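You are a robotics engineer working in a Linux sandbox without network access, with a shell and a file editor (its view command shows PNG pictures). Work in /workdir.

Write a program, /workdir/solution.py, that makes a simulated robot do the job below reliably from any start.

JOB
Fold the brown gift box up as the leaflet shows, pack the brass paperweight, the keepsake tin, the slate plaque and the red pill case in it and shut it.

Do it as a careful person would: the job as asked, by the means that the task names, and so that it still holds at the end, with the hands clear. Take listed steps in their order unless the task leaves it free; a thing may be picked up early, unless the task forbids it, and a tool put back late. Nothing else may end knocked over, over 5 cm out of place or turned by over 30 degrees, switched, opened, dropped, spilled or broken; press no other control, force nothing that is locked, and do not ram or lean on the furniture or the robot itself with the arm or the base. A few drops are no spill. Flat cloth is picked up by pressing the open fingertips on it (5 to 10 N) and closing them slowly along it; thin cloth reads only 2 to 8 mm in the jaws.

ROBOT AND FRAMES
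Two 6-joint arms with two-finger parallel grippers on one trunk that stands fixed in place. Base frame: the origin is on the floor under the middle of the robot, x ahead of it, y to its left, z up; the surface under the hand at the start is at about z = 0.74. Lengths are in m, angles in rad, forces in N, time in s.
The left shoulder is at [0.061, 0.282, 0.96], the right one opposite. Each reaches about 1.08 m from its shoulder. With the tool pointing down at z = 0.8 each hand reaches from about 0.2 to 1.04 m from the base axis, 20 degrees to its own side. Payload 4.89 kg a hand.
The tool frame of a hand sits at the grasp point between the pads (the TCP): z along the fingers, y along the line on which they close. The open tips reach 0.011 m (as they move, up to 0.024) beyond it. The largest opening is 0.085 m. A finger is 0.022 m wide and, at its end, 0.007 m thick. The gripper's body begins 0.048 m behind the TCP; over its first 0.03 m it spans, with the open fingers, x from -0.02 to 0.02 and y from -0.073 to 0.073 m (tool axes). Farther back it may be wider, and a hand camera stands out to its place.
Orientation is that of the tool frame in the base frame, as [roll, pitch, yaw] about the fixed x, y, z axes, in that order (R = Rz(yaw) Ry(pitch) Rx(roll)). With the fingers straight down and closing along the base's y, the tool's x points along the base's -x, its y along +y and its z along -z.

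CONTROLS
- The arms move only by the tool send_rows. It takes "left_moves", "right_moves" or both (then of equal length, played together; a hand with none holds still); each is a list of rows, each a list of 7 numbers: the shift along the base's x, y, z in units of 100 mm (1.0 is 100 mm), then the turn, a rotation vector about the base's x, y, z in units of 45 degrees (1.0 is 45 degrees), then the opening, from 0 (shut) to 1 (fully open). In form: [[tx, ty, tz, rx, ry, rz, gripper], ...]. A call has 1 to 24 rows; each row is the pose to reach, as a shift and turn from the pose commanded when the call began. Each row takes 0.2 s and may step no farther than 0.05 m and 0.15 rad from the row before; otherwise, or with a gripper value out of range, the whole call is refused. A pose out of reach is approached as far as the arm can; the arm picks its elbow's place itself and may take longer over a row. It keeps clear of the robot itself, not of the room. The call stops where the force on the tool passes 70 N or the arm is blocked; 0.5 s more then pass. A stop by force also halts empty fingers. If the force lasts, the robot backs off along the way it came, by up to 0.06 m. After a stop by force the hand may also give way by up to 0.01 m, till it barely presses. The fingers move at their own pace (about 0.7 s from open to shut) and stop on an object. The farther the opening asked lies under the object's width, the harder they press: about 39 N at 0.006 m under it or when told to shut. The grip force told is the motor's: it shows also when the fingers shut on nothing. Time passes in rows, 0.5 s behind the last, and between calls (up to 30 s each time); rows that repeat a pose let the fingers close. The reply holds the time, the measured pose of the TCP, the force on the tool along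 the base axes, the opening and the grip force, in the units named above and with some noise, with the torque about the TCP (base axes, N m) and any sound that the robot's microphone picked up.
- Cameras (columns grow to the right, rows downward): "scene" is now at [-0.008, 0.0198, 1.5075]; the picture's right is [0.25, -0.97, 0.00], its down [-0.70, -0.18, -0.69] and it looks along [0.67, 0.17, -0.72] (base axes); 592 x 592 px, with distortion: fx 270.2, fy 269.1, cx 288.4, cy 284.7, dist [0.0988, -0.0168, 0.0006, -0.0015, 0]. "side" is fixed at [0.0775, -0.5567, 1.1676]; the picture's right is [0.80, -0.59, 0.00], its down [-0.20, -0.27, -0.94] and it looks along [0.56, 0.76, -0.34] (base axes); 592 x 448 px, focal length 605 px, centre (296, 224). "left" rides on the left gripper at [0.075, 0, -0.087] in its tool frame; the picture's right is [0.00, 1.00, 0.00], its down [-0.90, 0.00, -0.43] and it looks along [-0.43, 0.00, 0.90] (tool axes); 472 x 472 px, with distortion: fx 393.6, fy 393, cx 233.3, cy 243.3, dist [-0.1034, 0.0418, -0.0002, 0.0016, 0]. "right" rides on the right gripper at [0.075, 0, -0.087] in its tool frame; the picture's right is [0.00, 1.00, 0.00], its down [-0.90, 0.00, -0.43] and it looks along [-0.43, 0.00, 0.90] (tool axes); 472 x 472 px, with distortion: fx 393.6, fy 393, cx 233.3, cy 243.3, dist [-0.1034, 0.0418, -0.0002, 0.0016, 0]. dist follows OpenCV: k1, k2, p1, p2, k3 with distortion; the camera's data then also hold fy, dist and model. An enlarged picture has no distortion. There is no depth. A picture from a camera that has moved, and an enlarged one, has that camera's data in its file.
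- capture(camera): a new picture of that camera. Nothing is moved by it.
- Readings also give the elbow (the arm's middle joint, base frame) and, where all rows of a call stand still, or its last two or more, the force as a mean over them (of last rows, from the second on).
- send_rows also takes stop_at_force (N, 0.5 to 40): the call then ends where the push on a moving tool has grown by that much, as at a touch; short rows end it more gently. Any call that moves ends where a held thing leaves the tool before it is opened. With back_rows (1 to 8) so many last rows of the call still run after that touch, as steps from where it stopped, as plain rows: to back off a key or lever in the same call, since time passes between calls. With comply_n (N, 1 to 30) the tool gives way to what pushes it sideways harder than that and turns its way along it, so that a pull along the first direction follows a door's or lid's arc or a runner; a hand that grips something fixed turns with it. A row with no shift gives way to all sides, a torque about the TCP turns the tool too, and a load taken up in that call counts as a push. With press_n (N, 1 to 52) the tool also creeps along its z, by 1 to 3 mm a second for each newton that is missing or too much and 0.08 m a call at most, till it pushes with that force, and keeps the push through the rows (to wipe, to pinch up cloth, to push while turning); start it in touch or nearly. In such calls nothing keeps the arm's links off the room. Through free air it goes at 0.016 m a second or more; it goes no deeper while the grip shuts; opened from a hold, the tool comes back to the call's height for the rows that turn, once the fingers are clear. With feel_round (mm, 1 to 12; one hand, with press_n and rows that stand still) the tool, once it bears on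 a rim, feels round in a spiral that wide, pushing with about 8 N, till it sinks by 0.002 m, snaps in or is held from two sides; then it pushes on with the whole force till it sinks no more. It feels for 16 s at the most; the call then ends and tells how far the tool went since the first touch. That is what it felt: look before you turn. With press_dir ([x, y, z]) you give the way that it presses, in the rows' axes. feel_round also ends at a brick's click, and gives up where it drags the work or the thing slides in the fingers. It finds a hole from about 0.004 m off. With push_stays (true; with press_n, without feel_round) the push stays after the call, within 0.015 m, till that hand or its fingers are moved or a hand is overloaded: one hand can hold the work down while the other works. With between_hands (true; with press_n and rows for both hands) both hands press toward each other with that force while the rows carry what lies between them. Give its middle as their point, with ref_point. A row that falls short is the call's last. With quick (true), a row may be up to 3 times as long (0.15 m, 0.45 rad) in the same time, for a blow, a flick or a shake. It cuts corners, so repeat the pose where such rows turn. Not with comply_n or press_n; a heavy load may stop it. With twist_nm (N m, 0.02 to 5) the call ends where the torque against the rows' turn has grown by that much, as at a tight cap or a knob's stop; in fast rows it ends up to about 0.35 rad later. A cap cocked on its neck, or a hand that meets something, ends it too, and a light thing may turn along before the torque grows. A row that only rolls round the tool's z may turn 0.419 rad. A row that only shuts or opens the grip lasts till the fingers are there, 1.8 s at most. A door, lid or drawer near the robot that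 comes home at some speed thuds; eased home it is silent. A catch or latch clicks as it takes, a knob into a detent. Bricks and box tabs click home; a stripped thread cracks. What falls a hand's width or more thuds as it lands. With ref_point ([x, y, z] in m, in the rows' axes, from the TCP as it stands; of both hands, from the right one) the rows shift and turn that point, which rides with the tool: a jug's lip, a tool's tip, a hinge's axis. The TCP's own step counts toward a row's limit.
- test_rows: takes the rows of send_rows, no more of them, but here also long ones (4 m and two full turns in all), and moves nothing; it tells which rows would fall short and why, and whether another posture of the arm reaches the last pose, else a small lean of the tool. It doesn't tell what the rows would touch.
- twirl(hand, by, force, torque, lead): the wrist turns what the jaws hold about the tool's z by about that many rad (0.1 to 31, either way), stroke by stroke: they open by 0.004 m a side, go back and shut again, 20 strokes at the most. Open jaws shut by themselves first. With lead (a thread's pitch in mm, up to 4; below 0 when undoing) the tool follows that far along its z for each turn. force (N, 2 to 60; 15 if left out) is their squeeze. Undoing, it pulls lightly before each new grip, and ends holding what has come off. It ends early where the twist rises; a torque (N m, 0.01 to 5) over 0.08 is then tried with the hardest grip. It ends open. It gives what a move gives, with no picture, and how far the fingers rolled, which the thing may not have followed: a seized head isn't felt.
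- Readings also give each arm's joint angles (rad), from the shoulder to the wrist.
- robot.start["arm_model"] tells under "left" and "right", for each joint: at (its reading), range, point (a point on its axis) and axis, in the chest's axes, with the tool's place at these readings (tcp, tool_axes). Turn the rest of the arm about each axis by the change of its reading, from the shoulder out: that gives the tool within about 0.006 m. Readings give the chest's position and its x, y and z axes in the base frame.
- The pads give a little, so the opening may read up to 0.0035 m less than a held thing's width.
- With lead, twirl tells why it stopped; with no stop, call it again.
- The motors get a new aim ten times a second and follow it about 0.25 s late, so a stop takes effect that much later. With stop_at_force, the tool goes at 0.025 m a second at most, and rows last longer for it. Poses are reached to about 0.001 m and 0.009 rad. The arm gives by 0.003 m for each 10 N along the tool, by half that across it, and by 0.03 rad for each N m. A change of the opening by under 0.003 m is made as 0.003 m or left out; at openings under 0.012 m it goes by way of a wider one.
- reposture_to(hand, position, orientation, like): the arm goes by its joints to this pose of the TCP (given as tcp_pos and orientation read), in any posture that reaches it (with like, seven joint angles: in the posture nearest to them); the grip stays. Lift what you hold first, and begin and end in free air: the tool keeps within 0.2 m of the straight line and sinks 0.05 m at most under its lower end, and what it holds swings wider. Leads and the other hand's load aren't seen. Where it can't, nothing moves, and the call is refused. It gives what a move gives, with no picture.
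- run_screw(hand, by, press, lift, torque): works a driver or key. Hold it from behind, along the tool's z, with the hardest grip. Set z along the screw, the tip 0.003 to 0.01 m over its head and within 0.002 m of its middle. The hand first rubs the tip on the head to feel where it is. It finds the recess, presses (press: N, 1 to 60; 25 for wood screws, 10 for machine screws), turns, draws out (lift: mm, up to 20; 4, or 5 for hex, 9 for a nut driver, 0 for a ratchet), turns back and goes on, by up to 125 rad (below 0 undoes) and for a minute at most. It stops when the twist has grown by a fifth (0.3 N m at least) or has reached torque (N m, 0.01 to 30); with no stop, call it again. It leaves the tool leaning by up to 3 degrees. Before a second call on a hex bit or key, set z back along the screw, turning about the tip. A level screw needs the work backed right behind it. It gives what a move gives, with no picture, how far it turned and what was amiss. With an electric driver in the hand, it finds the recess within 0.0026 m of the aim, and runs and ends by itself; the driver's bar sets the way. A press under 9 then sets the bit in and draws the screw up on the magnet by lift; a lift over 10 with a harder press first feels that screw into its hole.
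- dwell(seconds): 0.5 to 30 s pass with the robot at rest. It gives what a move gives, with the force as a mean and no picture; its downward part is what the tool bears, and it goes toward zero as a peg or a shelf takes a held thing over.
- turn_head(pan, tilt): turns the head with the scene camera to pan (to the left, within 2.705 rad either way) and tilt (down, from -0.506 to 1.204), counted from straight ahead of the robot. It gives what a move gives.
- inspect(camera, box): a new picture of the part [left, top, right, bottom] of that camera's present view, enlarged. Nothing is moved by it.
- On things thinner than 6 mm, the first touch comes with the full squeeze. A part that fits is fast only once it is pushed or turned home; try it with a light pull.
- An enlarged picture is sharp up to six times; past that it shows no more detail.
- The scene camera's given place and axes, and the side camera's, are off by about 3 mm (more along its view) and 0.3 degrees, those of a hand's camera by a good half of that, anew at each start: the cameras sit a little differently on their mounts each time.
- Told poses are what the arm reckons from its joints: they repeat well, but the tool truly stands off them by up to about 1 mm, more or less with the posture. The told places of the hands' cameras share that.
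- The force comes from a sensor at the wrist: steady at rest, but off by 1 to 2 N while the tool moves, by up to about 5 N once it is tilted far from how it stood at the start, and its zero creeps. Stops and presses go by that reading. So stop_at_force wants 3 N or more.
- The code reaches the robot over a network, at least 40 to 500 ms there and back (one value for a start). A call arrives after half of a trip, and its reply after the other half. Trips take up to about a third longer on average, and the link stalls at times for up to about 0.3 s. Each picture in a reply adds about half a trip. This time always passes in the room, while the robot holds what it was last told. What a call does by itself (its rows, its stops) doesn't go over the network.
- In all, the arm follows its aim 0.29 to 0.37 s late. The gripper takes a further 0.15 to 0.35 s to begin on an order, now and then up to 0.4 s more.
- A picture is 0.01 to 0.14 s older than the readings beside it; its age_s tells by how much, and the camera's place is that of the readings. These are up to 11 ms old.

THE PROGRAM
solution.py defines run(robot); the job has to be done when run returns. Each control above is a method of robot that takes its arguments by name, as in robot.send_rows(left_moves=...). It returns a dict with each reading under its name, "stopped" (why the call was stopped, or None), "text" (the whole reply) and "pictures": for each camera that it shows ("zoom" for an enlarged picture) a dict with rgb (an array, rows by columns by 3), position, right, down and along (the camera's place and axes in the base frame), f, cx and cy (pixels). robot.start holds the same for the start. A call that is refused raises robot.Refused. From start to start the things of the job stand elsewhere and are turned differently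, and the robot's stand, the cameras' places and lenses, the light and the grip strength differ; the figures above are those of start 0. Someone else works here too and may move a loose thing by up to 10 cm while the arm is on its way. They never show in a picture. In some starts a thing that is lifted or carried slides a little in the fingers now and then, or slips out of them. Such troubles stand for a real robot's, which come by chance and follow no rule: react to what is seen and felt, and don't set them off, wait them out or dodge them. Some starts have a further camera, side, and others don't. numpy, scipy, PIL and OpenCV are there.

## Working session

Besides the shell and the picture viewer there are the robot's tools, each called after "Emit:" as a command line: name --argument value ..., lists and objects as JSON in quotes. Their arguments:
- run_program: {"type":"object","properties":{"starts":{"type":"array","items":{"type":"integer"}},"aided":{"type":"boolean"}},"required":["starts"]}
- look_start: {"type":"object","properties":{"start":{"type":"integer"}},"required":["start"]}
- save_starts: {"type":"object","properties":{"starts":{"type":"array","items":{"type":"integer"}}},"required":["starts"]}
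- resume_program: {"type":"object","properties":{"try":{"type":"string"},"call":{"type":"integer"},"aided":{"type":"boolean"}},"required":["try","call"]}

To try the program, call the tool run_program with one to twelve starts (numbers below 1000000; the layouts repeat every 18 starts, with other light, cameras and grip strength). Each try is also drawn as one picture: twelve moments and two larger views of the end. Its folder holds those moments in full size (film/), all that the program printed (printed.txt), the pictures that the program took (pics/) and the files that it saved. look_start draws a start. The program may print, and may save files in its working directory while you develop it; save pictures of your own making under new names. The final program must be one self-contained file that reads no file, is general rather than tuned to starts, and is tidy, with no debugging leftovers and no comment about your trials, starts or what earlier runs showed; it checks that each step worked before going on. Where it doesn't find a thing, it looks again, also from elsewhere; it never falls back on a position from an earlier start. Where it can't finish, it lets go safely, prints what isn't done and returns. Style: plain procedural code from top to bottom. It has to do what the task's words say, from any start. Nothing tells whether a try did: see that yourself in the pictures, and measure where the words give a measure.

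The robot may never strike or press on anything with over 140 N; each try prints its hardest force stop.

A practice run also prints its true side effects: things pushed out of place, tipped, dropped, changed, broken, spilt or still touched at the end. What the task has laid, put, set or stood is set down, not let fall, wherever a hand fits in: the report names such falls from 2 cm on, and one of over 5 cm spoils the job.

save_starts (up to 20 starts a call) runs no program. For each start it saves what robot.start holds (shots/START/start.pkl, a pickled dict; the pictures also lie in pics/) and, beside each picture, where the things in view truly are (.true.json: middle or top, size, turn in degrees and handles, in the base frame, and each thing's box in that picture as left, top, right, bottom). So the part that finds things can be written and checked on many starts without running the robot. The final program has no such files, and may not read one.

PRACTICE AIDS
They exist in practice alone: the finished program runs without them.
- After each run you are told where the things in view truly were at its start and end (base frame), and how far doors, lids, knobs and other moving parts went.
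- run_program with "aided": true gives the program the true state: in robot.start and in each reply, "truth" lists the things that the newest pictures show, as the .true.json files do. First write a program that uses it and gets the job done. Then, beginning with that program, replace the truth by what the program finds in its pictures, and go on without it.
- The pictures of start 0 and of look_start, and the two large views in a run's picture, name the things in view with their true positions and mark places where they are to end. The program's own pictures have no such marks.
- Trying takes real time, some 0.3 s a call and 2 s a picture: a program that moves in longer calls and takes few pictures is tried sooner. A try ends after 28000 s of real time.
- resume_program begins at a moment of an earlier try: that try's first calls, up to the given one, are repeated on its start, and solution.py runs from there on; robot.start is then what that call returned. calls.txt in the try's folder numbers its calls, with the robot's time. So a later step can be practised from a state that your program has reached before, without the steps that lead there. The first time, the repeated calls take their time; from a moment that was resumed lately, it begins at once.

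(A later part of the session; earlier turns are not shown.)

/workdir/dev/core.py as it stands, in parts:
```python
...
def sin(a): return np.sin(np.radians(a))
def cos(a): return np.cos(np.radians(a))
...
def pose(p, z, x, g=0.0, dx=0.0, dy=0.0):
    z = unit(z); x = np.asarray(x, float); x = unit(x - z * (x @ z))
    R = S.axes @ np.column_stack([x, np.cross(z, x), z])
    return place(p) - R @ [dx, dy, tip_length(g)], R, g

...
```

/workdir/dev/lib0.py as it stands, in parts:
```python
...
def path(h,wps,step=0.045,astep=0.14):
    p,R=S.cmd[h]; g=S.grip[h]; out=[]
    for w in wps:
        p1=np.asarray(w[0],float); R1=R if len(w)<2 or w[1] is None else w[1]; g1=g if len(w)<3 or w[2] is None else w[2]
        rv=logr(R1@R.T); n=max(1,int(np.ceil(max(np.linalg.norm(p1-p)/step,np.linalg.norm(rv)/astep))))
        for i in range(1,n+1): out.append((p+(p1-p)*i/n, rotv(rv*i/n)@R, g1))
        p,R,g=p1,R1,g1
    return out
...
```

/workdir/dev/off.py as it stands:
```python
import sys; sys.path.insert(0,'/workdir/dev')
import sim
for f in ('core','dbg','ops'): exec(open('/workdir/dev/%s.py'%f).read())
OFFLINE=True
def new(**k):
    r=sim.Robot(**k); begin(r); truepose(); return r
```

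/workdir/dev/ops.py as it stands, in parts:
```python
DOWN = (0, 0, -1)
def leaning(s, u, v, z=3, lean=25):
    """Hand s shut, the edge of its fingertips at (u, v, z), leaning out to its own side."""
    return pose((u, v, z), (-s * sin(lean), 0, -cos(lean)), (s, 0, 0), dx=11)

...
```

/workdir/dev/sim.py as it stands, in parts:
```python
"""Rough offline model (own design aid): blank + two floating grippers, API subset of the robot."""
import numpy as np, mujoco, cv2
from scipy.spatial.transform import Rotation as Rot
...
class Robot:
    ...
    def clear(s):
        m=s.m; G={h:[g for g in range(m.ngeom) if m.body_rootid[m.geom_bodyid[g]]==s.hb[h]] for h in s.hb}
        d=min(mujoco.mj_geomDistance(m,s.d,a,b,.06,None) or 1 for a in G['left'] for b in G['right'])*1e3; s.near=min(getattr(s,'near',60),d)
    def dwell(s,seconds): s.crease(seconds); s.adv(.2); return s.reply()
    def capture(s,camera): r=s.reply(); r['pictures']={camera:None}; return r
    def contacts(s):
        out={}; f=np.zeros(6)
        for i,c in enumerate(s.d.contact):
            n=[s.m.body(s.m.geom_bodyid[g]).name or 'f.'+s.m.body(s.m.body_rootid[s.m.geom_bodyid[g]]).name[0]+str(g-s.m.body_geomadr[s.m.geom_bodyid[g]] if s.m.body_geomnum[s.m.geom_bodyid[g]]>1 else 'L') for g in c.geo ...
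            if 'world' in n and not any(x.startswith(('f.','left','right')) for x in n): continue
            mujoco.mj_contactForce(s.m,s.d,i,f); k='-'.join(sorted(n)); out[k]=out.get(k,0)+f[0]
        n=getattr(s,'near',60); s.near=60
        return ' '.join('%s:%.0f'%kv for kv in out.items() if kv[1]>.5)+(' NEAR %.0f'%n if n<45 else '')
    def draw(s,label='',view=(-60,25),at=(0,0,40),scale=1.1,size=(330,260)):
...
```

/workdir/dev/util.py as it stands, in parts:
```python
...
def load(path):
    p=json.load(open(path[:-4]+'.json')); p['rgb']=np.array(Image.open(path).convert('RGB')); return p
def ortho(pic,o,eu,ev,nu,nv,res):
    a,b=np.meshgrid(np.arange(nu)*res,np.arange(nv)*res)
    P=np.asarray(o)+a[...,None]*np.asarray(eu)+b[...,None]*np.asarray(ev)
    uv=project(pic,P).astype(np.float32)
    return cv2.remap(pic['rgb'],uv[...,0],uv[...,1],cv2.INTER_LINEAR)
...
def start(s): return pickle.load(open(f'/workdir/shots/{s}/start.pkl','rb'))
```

View /tmp/a.png

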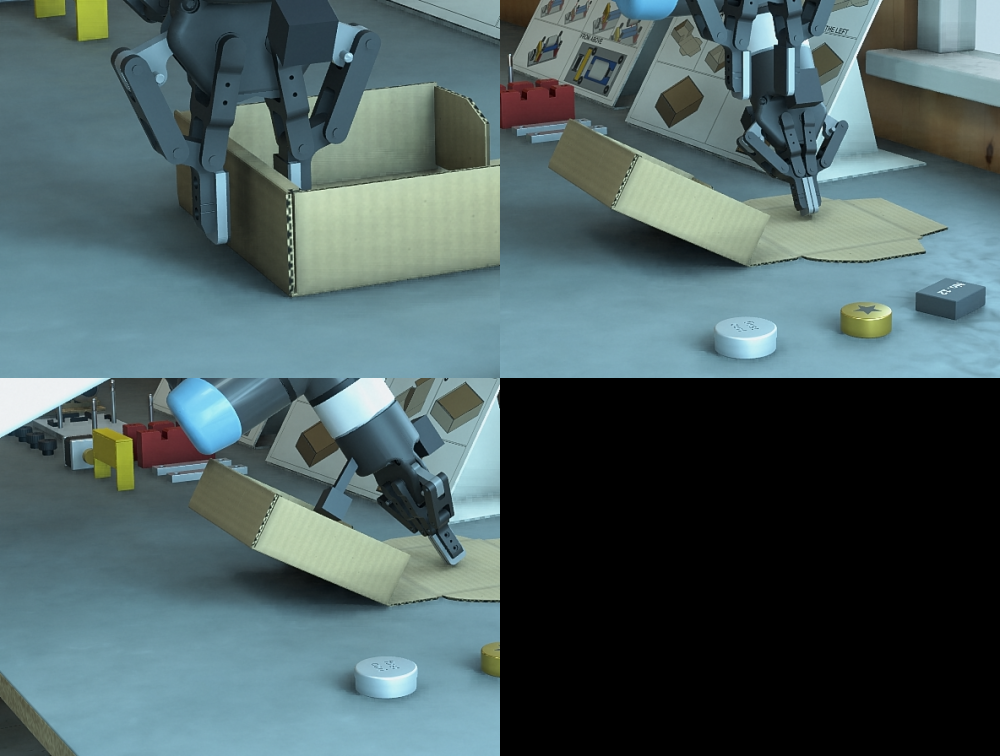

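```bash
cd /workdir
python3 - <<'E'
import pickle,numpy as np,glob
np.set_printoptions(suppress=True,precision=3)
s=pickle.load(open('shots/2/start.pkl','rb')); m=s['arm_model']
for h in ('left','right'):
    print(h,{k:v for k,v in m[h].items() if k!='joints'} if isinstance(m[h],dict) else None)
    for j in m[h]['joints']: print('  ',j)
print([k for k in s if k not in('text','pictures','arm_model')])
for k in range(18):
    s=pickle.load(open('shots/%d/start.pkl'%k,'rb')); print(k,s['chest position'],np.round(s['left_tcp_pos'],2),np.round(s['right_tcp_pos'],2),list(s['pictures']))
E
```

```text
left {'at': [0.22881, 0.46443, 0.0, 1.39923, 1.86366, 1.57097, 0.22969], 'range': [[-2.96706, 2.96706], [-1.65806, 1.95477], [0.0, 0.0], [0.03491, 2.86234], [-1.15192, 4.76475], [-2.96706, 2.96706], [-3.05433, 3.05433]], 'point': [[0.06, 0.42, 0.0], [0.0287, 0.2856, 0.0], [0.0287, 0.2856, 0.0], [0.2438, 0.37, 0.38], [0.6093, 0.2848, 0.2669], [0.5805, 0.1612, 0.2669], [0.6779, 0.1385, 0.1669]], 'axis': [[0.0, 0.0, -1.0], [0.2269, 0.9739, 0.0], [0.0, 0.0, 0.0], [0.2269, 0.9739, 0.0], [-0.2269, -0.9739, 0.0], [0.9739, -0.2269, 0.0001], [-0.0001, -0.0001, 1.0]], 'slides': [False, False, False, False, False, False, False], 'tcp': [0.6779, 0.1385, 0.0248], 'tool_axes': [[-1.0, -0.0008, -0.0001], [-0.0008, 1.0, 0.0001], [0.0001, 0.0001, -1.0]]}Traceback (most recent call last):
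  File "<stdin>", line 6, in <module>
KeyError: 'joints'
```

```bash
cd /workdir; python3 - <<'E'
import pickle,numpy as np,glob
np.set_printoptions(suppress=True,precision=3)
s=pickle.load(open('shots/2/start.pkl','rb')); m=s['arm_model']
print(m['right'])
print([k for k in s if k not in('text','pictures','arm_model')])
for k in range(18):
    s=pickle.load(open('shots/%d/start.pkl'%k,'rb')); print(k,np.round(s['left_tcp_pos'],2),np.round(s['right_tcp_pos'],2),np.round([s['left_orientation'][2],s['right_orientation'][2]],1),len(s['pictures']),s['head pan, tilt'])
E
```

```text
{'at': [-0.10699, 0.05515, 0.0, 1.94412, 1.99962, 1.57149, -0.10699], 'range': [[-2.96706, 2.96706], [-1.65806, 1.95477], [0.0, 0.0], [0.03491, 2.86234], [-1.15192, 4.76475], [-2.96706, 2.96706], [-3.05433, 3.05433]], 'point': [[0.06, -0.42, 0.0], [0.0747, -0.2828, 0.0], [0.0747, -0.2828, 0.0], [0.0841, -0.4155, 0.4244], [0.4386, -0.4536, 0.2615], [0.4521, -0.3274, 0.2615], [0.5516, -0.3381, 0.1615]], 'axis': [[0.0, 0.0, 1.0], [0.1068, 0.9943, 0.0], [0.0, 0.0, 0.0], [0.1068, 0.9943, 0.0], [-0.1068, -0.9943, 0.0], [-0.9943, 0.1068, -0.0003], [0.0003, -0.0006, -1.0]], 'slides': [False, False, False, False, False, False, False], 'tcp': [0.5516, -0.3382, 0.0195], 'tool_axes': [[-1.0, 0.0, -0.0003], [0.0, 1.0, -0.0006], [0.0003, -0.0006, -1.0]]}
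['stopped', 'clock', 'left_tcp_pos', 'left_orientation', 'left_ft_force', 'left_torque', 'left_opening', 'left_finger_force', 'left_joint angles', 'left_elbow', 'right_tcp_pos', 'right_orientation', 'right_ft_force', 'right_torque', 'right_opening', 'right_finger_force', 'right_joint angles', 'right_elbow', 'chest position', 'chest axes', 'head pan, tilt']
0 [0.56 0.29 0.98] [ 0.63 -0.2   1.08] [ 3.1 -3.1] 4 [0.248, 0.805]
1 [0.63 0.31 1.05] [ 0.53 -0.29  1.02] [-3.1  3.1] 4 [0.059, 0.721]
2 [0.68 0.14 0.98] [ 0.55 -0.34  0.98] [-3.1  3.1] 4 [-0.051, 0.789]
3 [0.65 0.36 1.04] [ 0.62 -0.3   1.04] [-3.1 -3.1] 4 [-0.052, 0.962]
4 [0.53 0.18 1.05] [ 0.51 -0.24  1.04] [-3.1  3.1] 4 [-0.058, 0.911]
5 [0.68 0.23 1.02] [ 0.65 -0.31  1.06] [-3.1  3.1] 4 [0.028, 1.03]
6 [0.54 0.13 1.07] [ 0.56 -0.26  1.08] [-3.1  3.1] 4 [0.014, 0.901]
7 [0.63 0.19 1.02] [ 0.57 -0.27  1.02] [3.1 3.1] 4 [-0.145, 0.939]
8 [0.54 0.15 1.02] [ 0.5  -0.25  1.07] [ 3.1 -3.1] 4 [-0.03, 0.709]
9 [0.57 0.25 0.98] [ 0.52 -0.21  1.08] [ 3.1 -3.1] 4 [-0.099, 0.712]
10 [0.59 0.08 1.07] [ 0.6  -0.35  1.01] [-3.1 -3.1] 4 [-0.017, 0.93]
11 [0.66 0.34 1.07] [ 0.54 -0.16  1.05] [ 3.1 -3.1] 4 [0.162, 0.983]
12 [0.6  0.29 1.  ] [ 0.69 -0.22  1.01] [-3.1 -3.1] 4 [-0.065, 0.96]
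13 [0.56 0.3  1.01] [ 0.68 -0.29  0.99] [ 3.1 -3.1] 4 [0.028, 0.934]
14 [0.59 0.23 1.05] [ 0.5  -0.25  1.08] [-3.1 -3.1] 4 [-0.093, 0.855]
15 [0.59 0.29 1.03] [ 0.54 -0.27  1.01] [-3.1 -3.1] 4 [-0.058, 0.796]
16 [0.67 0.45 1.03] [ 0.67 -0.19  1.01] [-3.1  3.1] 4 [0.169, 0.805]
17 [0.59 0.2  1.06] [ 0.61 -0.29  1.03] [-3.1  3.1] 4 [-0.024, 0.728]
```

```bash
cd /workdir; cat > dev/arm.py <<'E'
"""offline arm kinematics + capsules (m)"""
import numpy as np,pickle
from scipy.spatial.transform import Rotation as Rot
M=pickle.load(open('/workdir/shots/2/start.pkl','rb'))['arm_model']; J=[0,1,3,4,5,6]
def rot(a,t):
    K=np.array([[0,-a[2],a[1]],[a[2],0,-a[0]],[-a[1],a[0],0]]); return np.eye(3)+np.sin(t)*K+(1-np.cos(t))*K@K
class Arm:
    def __init__(s,h):
        m=M[h]; s.at=np.array(m['at'])[J]; s.P=np.array(m['point'])[J]+[0,0,.96]; s.A=np.array(m['axis'])[J]; s.A/=np.linalg.norm(s.A,axis=1)[:,None]
        s.tcp=np.array(m['tcp'])+[0,0,.96]; s.R=np.array(m['tool_axes']).T; s.rng=np.array(m['range'])[J]; s.q=s.at.copy()
    def fk(s,q):
        R=np.eye(3); t=np.zeros(3); P=[]; A=[]
        for p,a,d in zip(s.P,s.A,q-s.at):
            P.append(R@p+t); A.append(R@a); r=rot(a,d); t=t+R@(p-r@p); R=R@r
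        return R@s.tcp+t,R@s.R,np.array(P),np.array(A)
    def ik(s,p,R):
        q=s.q.copy()
        for i in range(40):
            t,r,P,A=s.fk(q); e=np.r_[p-t,.3*Rot.from_matrix(R@r.T).as_rotvec()]
            if np.linalg.norm(e)<2e-4: break
            Jm=np.c_[np.cross(A,t-P),.3*A].T; q=np.clip(q+np.clip(np.linalg.solve(Jm.T@Jm+1e-5*np.eye(6),Jm.T@e),-.3,.3),*s.rng.T)
        s.q=q; return np.linalg.norm(e)*1e3
    def spheres(s):
        t,R,P,A=s.fk(s.q); z=R[:,2]; w=t-.242*z; d=(P[4]-P[3])/.127; e=(w-P[4])/.1; L=lambda a,b,r,n: np.c_[np.linspace(a,b,n),np.full(n,r)]
        return np.vstack([L(P[2],P[3],.047,10),L(P[3],P[3]+d*.06,.042,2),L(P[4]-e*.03,w,.042,5),L(w-z*.03,t-z*.11,.042,6)])
def gap(a,b):
    A=a.spheres(); B=b.spheres(); D=np.linalg.norm(A[:,None,:3]-B[None,:,:3],axis=2)-A[:,3:]-B[:,3]; return D.min()*1e3
E
python3 - <<'E'
s=open('/workdir/dev/sim.py').read()
s=s.replace("    def dwell(s","""        if not hasattr(s,'arms'): s.arms={h:arm.Arm(h) for h in s.hb}; s.w={}
        for h,a in s.arms.items():
            e=a.ik(s.aim[h][0],s.aim[h][1].as_matrix())
            if e>1: s.w['REACH_'+h[0]]=max(s.w.get('REACH_'+h[0],0),e)
            if a.q[2]<.45: s.w['ELBOW_'+h[0]]=min(s.w.get('ELBOW_'+h[0],99),np.degrees(a.q[2]))
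            if abs(a.q[5])>2.9: s.w['J6_'+h[0]]=np.degrees(a.q[5])
            if abs(np.sin(a.q[4]))<.3: s.w['SING_'+h[0]]=np.degrees(a.q[4])
            sp=a.spheres(); low=(sp[:,2]-sp[:,3]-.74).min()*1e3
            if low<90: s.w['LOW_'+h[0]]=min(s.w.get('LOW_'+h[0],999),low)
        g=arm.gap(*s.arms.values())
        if g<60: s.w['ARM']=min(s.w.get('ARM',99),g)
    def dwell(s""")
s=s.replace("+(' NEAR %.0f'%n if n<45 else '')","+(' NEAR %.0f'%n if n<35 else '')+''.join(' %s %.0f'%kv for kv in w.items())").replace("s.near=60\n","s.near=60; w=getattr(s,'w',{}); s.w={}\n")
s=s.replace("import numpy as np, mujoco, cv2","import numpy as np, mujoco, cv2, arm")
open('/workdir/dev/sim.py','w').write(s)
E
cat > /tmp/t2.py <<'E'
exec(open('/workdir/dev/off.py').read())
import arm
r=new(c=(.534,.083),yaw=np.radians(-95))
def t(name,L,R):
    A=[arm.Arm('left'),arm.Arm('right')]; e=[a.ik(q[0]*1e-3,q[1]) for a,q in zip(A,(L,R))]; print(name,'gap %.0f'%arm.gap(*A),np.round(e),[round(np.degrees(a.q[2])) for a in A])
t('refused',pose((0,77,40),DOWN,(0,-1,0),55),pose((0,-60,40),DOWN,(1,0,0),40))
t('ok back28',pose((0,76,36),(0,-sin(28),-cos(28)),(0,-1,0),55),pose((0,-50,26),DOWN,(1,0,0),30))
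t('ok holder',leaning(-1,-40,30),pose((0,-70,15),DOWN,(1,0,0),10))
t('ok holder2',leaning(-1,-40,30),pose((25,-75,85),(0,-sin(20),-cos(20)),(1,0,0),0))
t('ok tab',leaning(-1,-50,-71,50,22),pose((25,-73,14),DOWN,(1,0,0),10))
t('ok side',leaning(-1,-40,0),pose((50,0,22),DOWN,(1,0,0),0,dx=-11))
t('far',leaning(-1,-40,0),pose((0,318,176),DOWN,(0,1,0),0,dx=-11))
t('far low',leaning(-1,-40,0),pose((0,318,0),DOWN,(0,1,0),0,dx=-11))
E
python3 /tmp/t2.py
```

```text
refused gap -48 [0. 0.] [97, 96]
ok back28 gap 55 [0. 0.] [71, 95]
ok holder gap 50 [0. 0.] [115, 97]
ok holder2 gap 64 [0. 0.] [115, 88]
ok tab gap 31 [0. 0.] [130, 102]
ok side gap 66 [0. 0.] [120, 98]
far gap 266 [  0. 435.] [120, 2]
far low gap 194 [  0. 206.] [120, 19]
```

```bash
cd /workdir
cat dev/util.py; python3 - <<'E'
import json
t=json.load(open('/workdir/shots/3/pics/000_scene.true.json')) if __import__('os').path.exists('/workdir/shots/3/pics/000_scene.true.json') else None
print(str(t)[:900])
E
```

```text
import numpy as np, cv2, json, pickle, glob
from PIL import Image
def project(pic,P):
    P=np.asarray(P,float); d=P-np.asarray(pic['position'])
    z=d@np.asarray(pic['along']); x=d@np.asarray(pic['right'])/z; y=d@np.asarray(pic['down'])/z
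    if 'dist' in pic and pic['dist'] is not None:
        k1,k2,p1,p2,k3=pic['dist']; r2=x*x+y*y; g=1+k1*r2+k2*r2*r2+k3*r2**3
        x,y=x*g+2*p1*x*y+p2*(r2+2*x*x), y*g+p1*(r2+2*y*y)+2*p2*x*y
        bad=r2>2.6
        x=np.where(bad,1e3,x)
    u=pic['f']*x+pic['cx']; v=pic.get('fy',pic['f'])*y+pic['cy']
    u=np.where(z>0.01,u,-1e4)
    return np.stack([u,v],-1)
def load(path):
    p=json.load(open(path[:-4]+'.json')); p['rgb']=np.array(Image.open(path).convert('RGB')); return p
def ortho(pic,o,eu,ev,nu,nv,res):
    a,b=np.meshgrid(np.arange(nu)*res,np.arange(nv)*res)
    P=np.asarray(o)+a[...,None]*np.asarray(eu)+b[...,None]*np.asarray(ev)
    uv=project(pic,P).astype(np.float32)
    return cv2.remap(pic['rgb'],uv[...,0],uv[...,1],cv2.INTER_LINEAR)
def truth(s):
    T={}
    for f in glob.glob(f'/workdir/shots/{s}/pics/*.true.json'):
        for t in json.load(open(f))['things']: T[t['name']]=t
    return T
def start(s): return pickle.load(open(f'/workdir/shots/{s}/start.pkl','rb'))
{'time_s': 0.0, 'things': [{'name': 'brown gift box', 'centre': [0.671, 0.169, 0.741], 'size': [0.173, 0.153, 0.003], 'yaw': 116.0, 'tilt': 0, 'foot_top_z': [0.74, 0.743], 'box': [205, 234, 263, 276]}, {'name': 'brass paperweight', 'centre': [0.793, -0.126, 0.748], 'size': [0.042, 0.042, 0.017], 'yaw': 146.0, 'tilt': 0, 'foot_top_z': [0.74, 0.757], 'box': [302, 223, 312, 233]}, {'name': 'brown gift box inside', 'top': [0.67, 0.169, 0.743], 'size': [0.146, 0.116], 'yaw': 116.0}, {'name': 'keepsake tin', 'centre': [0.837, -0.003, 0.749], 'size': [0.05, 0.05, 0.018], 'yaw': 65.0, 'tilt': 0, 'foot_top_z': [0.74, 0.758], 'box': [271, 216, 284, 227]}, {'name': 'slate plaque', 'centre': [0.697, -0.046, 0.748], 'size': [0.05, 0.04, 0.017], 'yaw': 5.0, 'tilt': 0, 'foot_top_z': [0.74, 0.757], 'box':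 [284, 240, 295, 253]}, {'name': 'red pill case', 'centre': [0.668, -0.135, 0.748], 'size': [0.066, 
```

```bash
cd /workdir; cat > /tmp/lay.py <<'E'
import sys; sys.path.insert(0,'/workdir/dev')
from util import *
ims=[]; res=.004; X1,Y1=1.15,.75
px=lambda x,y:(int((Y1-y)/res),int((X1-x)/res))
for k in range(18):
    p=load(f'/workdir/shots/{k}/pics/000_scene.png'); im=ortho(p,[X1,Y1,.74],[0,-1,0],[-1,0,0],315,255,res)[...,::-1].copy()
    for x in np.arange(.2,1.15,.1):
        cv2.line(im,px(x,Y1),px(x,Y1-.02),(0,255,255),1)
    for x in (.3,.5,.8):
        for y in (-.3,0,.3): cv2.circle(im,px(x,y),1,(0,255,255),-1)
    cv2.rectangle(im,px(.5-.185,.08+.136),px(.5+.3125,.08-.136),(0,0,255),1)
    cv2.putText(im,str(k),(3,250),0,.5,(0,255,255),1); ims.append(im)
cv2.imwrite('/tmp/a.png',np.vstack([np.hstack(ims[i:i+5]+[ims[0]*0]*(5-len(ims[i:i+5]))) for i in range(0,18,5)]))
E
python3 /tmp/lay.py
```

```text
(no output)
```

View /tmp/a.png

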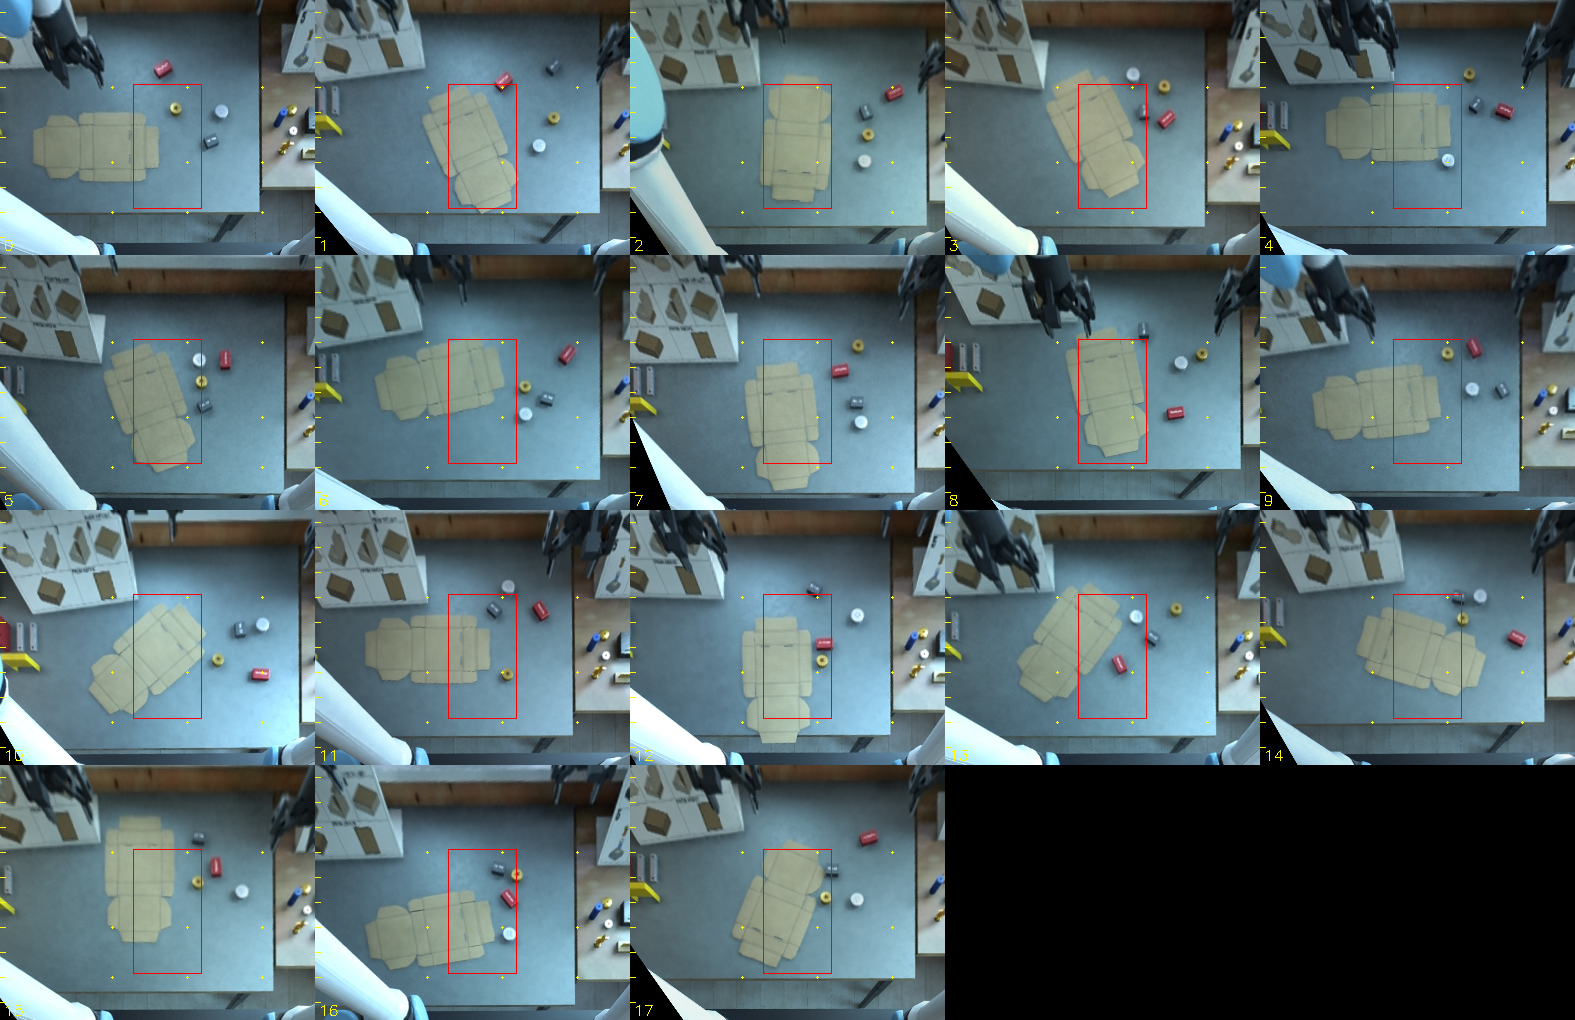

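```bash
cd /workdir && ls dev runs && wc -l dev/*.py
```

```text
dev:
arm.py
core.py
dbg.py
exp.py
lib0.py
mk.py
off.py
ops.py
sim.py
util.py
zooms.py

runs:
002_start0
003_start0
004_start0
005_start0
006_start0
007_start0
008_start0
009_start0
010_start0
011_start0
012_start2
013_start2
014_start2
014_start7
015_start2
016_start2
017_start2
018_start2
019_start2
020_start2
021_start2
022_start2
023_start2
024_start2
025_start2
026_start2
   27 dev/arm.py
   83 dev/core.py
   59 dev/dbg.py
    3 dev/exp.py
  136 dev/lib0.py
    7 dev/mk.py
    6 dev/off.py
  143 dev/ops.py
  165 dev/sim.py
   26 dev/util.py
    7 dev/zooms.py
  662 total
```

```bash
cd /workdir && cat dev/core.py dev/dbg.py dev/mk.py
```

```text
import numpy as np, cv2
from types import SimpleNamespace
from scipy.spatial.transform import Rotation

TABLE = 740.0
S = SimpleNamespace()
HAND = {1: 'right', -1: 'left'}

def unit(v):
    v = np.asarray(v, float)
    return v / np.linalg.norm(v)
def sin(a): return np.sin(np.radians(a))
def cos(a): return np.cos(np.radians(a))
def tan(a): return np.tan(np.radians(a))
def turn(v): return Rotation.from_rotvec(v).as_matrix()
def turn_of(R): return Rotation.from_matrix(R).as_rotvec()
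def yawed(a): return turn([0, 0, np.radians(a)])

def measured(h):
    return np.array(S.reply[h + '_tcp_pos']) * 1e3, Rotation.from_euler('xyz', S.reply[h + '_orientation']).as_matrix()
def force(h): return np.array(S.reply[h + '_ft_force'])
def gap(h): return S.reply[h + '_opening'] * 1e3

def begin(robot):
    S.robot, S.reply, S.calls = robot, robot.start, 0
    S.cmd = {h: (*measured(h), min(85.0, gap(h))) for h in HAND.values()}

def tip_length(g): return np.sqrt(57.5 ** 2 - (g / 2 - 5.7) ** 2) - 32.8

def place(p): return S.origin + S.axes @ np.asarray(p, float)
def pose(p, z, x, g=0.0, dx=0.0, dy=0.0):
    z = unit(z); x = np.asarray(x, float); x = unit(x - z * (x @ z))
    R = S.axes @ np.column_stack([x, np.cross(z, x), z])
    return place(p) - R @ [dx, dy, tip_length(g)], R, g

def bearing(R): return np.degrees(np.arctan2(-R[1, 0], -R[0, 0]))
def unwound(last, poses):
    for q in poses:
        a, b = bearing(last[1]), bearing(q[1])
        if abs(a - b) > 150:
            yield (last[0] + q[0]) / 2, yawed((a + b) / 2) @ np.diag([-1.0, 1, -1]), q[2]
        yield q
        last = q

def rows_to(h, poses, step=45.0):
    p, R, g = S.cmd[h]; rows = []
    for p1, R1, g1 in unwound(S.cmd[h], poses):
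        w = turn_of(R1 @ R.T); roll = abs(w @ R[:, 2]) > 0.9999 * np.linalg.norm(w) and np.linalg.norm(p1 - p) < 1e-6
        n = int(np.ceil(max(np.linalg.norm(p1 - p) / step, np.linalg.norm(w) / (0.4 if roll else 0.145), 1e-3)))
        rows += [(p + (p1 - p) * i / n, turn(w * i / n) @ R, g1) for i in range(1, n + 1)]
        p, R, g = p1, R1, g1
    return rows

def move(plan, step=45.0, **options):
    for h in plan:
        if np.linalg.norm(measured(h)[0] - S.cmd[h][0]) > 2.5 + 0.6 * np.linalg.norm(force(h)):
            S.cmd[h] = (*measured(h), S.cmd[h][2])
    rows = {h: rows_to(h, poses, step) for h, poses in plan.items() if poses}
    n = max(map(len, rows.values()))
    rows = {h: r + r[-1:] * (n - len(r)) for h, r in rows.items()}
    for i in range(0, n, 24):
        args = {h + '_moves': [[*((p - S.cmd[h][0]) / 100).tolist(), *(turn_of(R @ S.cmd[h][1].T) / (np.pi / 4)).tolist(), float(np.clip(g / 85, 0, 1))]
                               for p, R, g in r[i:i + 24]] for h, r in rows.items()}
        S.reply = S.robot.send_rows(**args, **options); S.calls += 1
        ok = not S.reply['stopped']
        S.cmd.update({h: r[i:i + 24][-1] for h, r in rows.items()})
        for h in S.cmd:
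            if S.reply['stopped'] or h + ' hand out of reach' in S.reply['text']:
                S.cmd[h] = (*measured(h), S.cmd[h][2]); ok = False
        keep()
        if not ok:
            trouble()
            return False
    return True

def wait(t):
    S.reply = S.robot.dwell(seconds=t); S.calls += 1

def shifted(q, d): return q[0] + d, q[1], q[2]
def raised(h, z=130):
    p, R, g = S.cmd[h]
    return np.array([p[0], p[1], max(p[2], TABLE + z)]), R, g
def over(q, z=130): return np.array([q[0][0], q[0][1], max(q[0][2], TABLE + z)]), q[1], q[2]
np.set_printoptions(suppress=True,precision=1)
SHORT={'front wall':'F','wall top':'T','inner wall':'I','back wall':'B','right side':'RS','left side':'LS','right front ear':'rf','left front ear':'lf','right back ear':'rb','left back ear':'lb','lid':'L','lid flap':'FL','right lid wing':'rw','left lid wing':'lw'}
HG={'RS':(None,(86.5,0),(1,0)),'LS':(None,(-86.5,0),(-1,0)),'F':(None,(0,-76.5),(0,-1)),'B':(None,(0,76.5),(0,1))}
OFFLINE=False
def log(*a):
    s=' '.join(map(str,a))
    if OFFLINE: print(s)
    else: open('log.txt','a').write(s+'\n')
def tr(): return {x['name'].replace('brown gift box ','').replace('brown gift box','box'):x for x in (S.reply.get('truth') or [])}
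def show(tag,view=(-20,15),at=(0,-60,50),only=None):
    T=tr(); S.A=getattr(S,'A',{}); old=dict(S.A); S.A.update({n:T[k]['now'] for k,n in SHORT.items() if k in T})
    s=' '.join('%s=%.0f'%(n,T[k]['now']) for k,n in SHORT.items() if k in T and abs(T[k]['now'])>1.5 and (n in only.split() if only else abs(T[k]['now']-old.get(n,0))>1.5))
    b=T.get('box'); bs='%d,%d y%.0f t%s'%(b['centre'][0]*1e3,b['centre'][1]*1e3,b['yaw'],b['tilt']) if b else ''
    f=' '.join(h[0].upper()+'%.0f,%.0f,%.0f'%tuple(S.axes.T@force(h)) for h in('left','right'))
    snd=S.snd; S.snd=[]
    log('#%d %s|%s|%s|%s'%(S.calls,tag,s,bs,f),*snd,S.robot.contacts() if OFFLINE else '')
    if OFFLINE and view: S.robot.draw(tag,view,at)
def trouble():
    t=[l for l in S.reply['text'].split('\n') if 'out of reach' in l]
    if 'as much as was asked' not in str(S.reply['stopped']): log('  !!',S.calls,str(S.reply['stopped'])[:120],' '.join(t)[:250])
    if not OFFLINE and ('limit' in str(S.reply['stopped']) or t): raise Abort()
class Abort(Exception): pass
def run(robot):
    try: boot(robot); main()
    except Abort: show('abort'); peek(at=(0,-30,30))
def truepose():
    T=tr(); a=[]; b=[]
    if 'box' not in T or T['box']['tilt']>3: return
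    for k,n in SHORT.items():
        if k in T and n in HG: a.append(HG[n][1]); b.append(np.array(T[k]['pivot'][:2])*1e3)
    a.append([0,0]); b.append(np.array(T['box']['centre'][:2])*1e3)
    a=np.array(a); b=np.array(b); am=a.mean(0); bm=b.mean(0); H=(a-am).T@(b-bm)
    yaw=np.degrees(np.arctan2(H[0,1]-H[1,0],H[0,0]+H[1,1])) if len(a)>3 else T['box']['yaw']
    S.axes=yawed(yaw); S.origin=np.array([*(bm-S.axes[:2,:2]@am),TABLE])
def project(pic,P):
    d=np.asarray(P,float)*1e-3-np.asarray(pic['position'])
    z=d@np.asarray(pic['along']); x=d@np.asarray(pic['right'])/z; y=d@np.asarray(pic['down'])/z
    if 'dist' in pic:
        k1,k2,p1,p2,k3=pic['dist']; r2=x*x+y*y; g=1+k1*r2+k2*r2*r2+k3*r2**3
        x,y=x*g+2*p1*x*y+p2*(r2+2*x*x), y*g+p1*(r2+2*y*y)+2*p2*x*y
    return np.stack([pic['f']*x+pic['cx'],pic.get('fy',pic['f'])*y+pic['cy']],-1)
def peek(cam='side',at=(0,0,40),half=110):
    if OFFLINE: return
    if not hasattr(S,'cams'): S.cams={}
    if cam not in S.cams: S.cams[cam]=S.robot.capture(camera=cam)['pictures'][cam]; S.calls+=1
    u=project(S.cams[cam],place(at)); hy=half*(448/592 if cam=='side' else 1)
    r=S.robot.inspect(camera=cam,box=[int(x) for x in (max(0,u[0]-half),max(0,u[1]-hy),min(591,u[0]+half),min(447 if cam=='side' else 591,u[1]+hy))]); S.calls+=1
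    S.reply={**S.reply,'truth':r.get('truth')}
S.snd=[]
def keep():
    S.snd+=[l for l in S.reply['text'].split('\n') if any(w in l.lower() for w in ('sound','microphone','heard','click','thud'))]
    if OFFLINE or not hasattr(S,'origin'): return
    import json; open('state.txt','a').write(json.dumps(dict(calls=S.calls,origin=S.origin.tolist(),axes=S.axes.tolist(),cmd={h:[q[0].tolist(),q[1].tolist(),float(q[2])] for h,q in S.cmd.items()}))+'\n')
def boot(robot):
    begin(robot)
    if RESUME:
        S.calls=RESUME['calls']; S.origin=np.array(RESUME['origin']); S.axes=np.array(RESUME['axes']); S.cmd={h:(np.array(q[0]),np.array(q[1]),q[2]) for h,q in RESUME['cmd'].items()}
    else:
        robot.capture(camera='scene'); S.calls+=1; wait(.5); truepose()
"""mk.py [try call]: solution.py = core+dbg+ops+exp; with try/call embeds the commanded poses for resume_program"""
import sys,json
src=''.join(open('/workdir/dev/%s.py'%f).read()+'\n' for f in ('core','dbg','ops','exp'))
st=None
if len(sys.argv)>2:
    L=[json.loads(l) for l in open('/workdir/runs/%s/state.txt'%sys.argv[1])]; st=[x for x in L if x['calls']<=int(sys.argv[2])][-1]; st['calls']=int(sys.argv[2])
open('/workdir/solution.py','w').write(src+'RESUME=%r\n'%st)
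```

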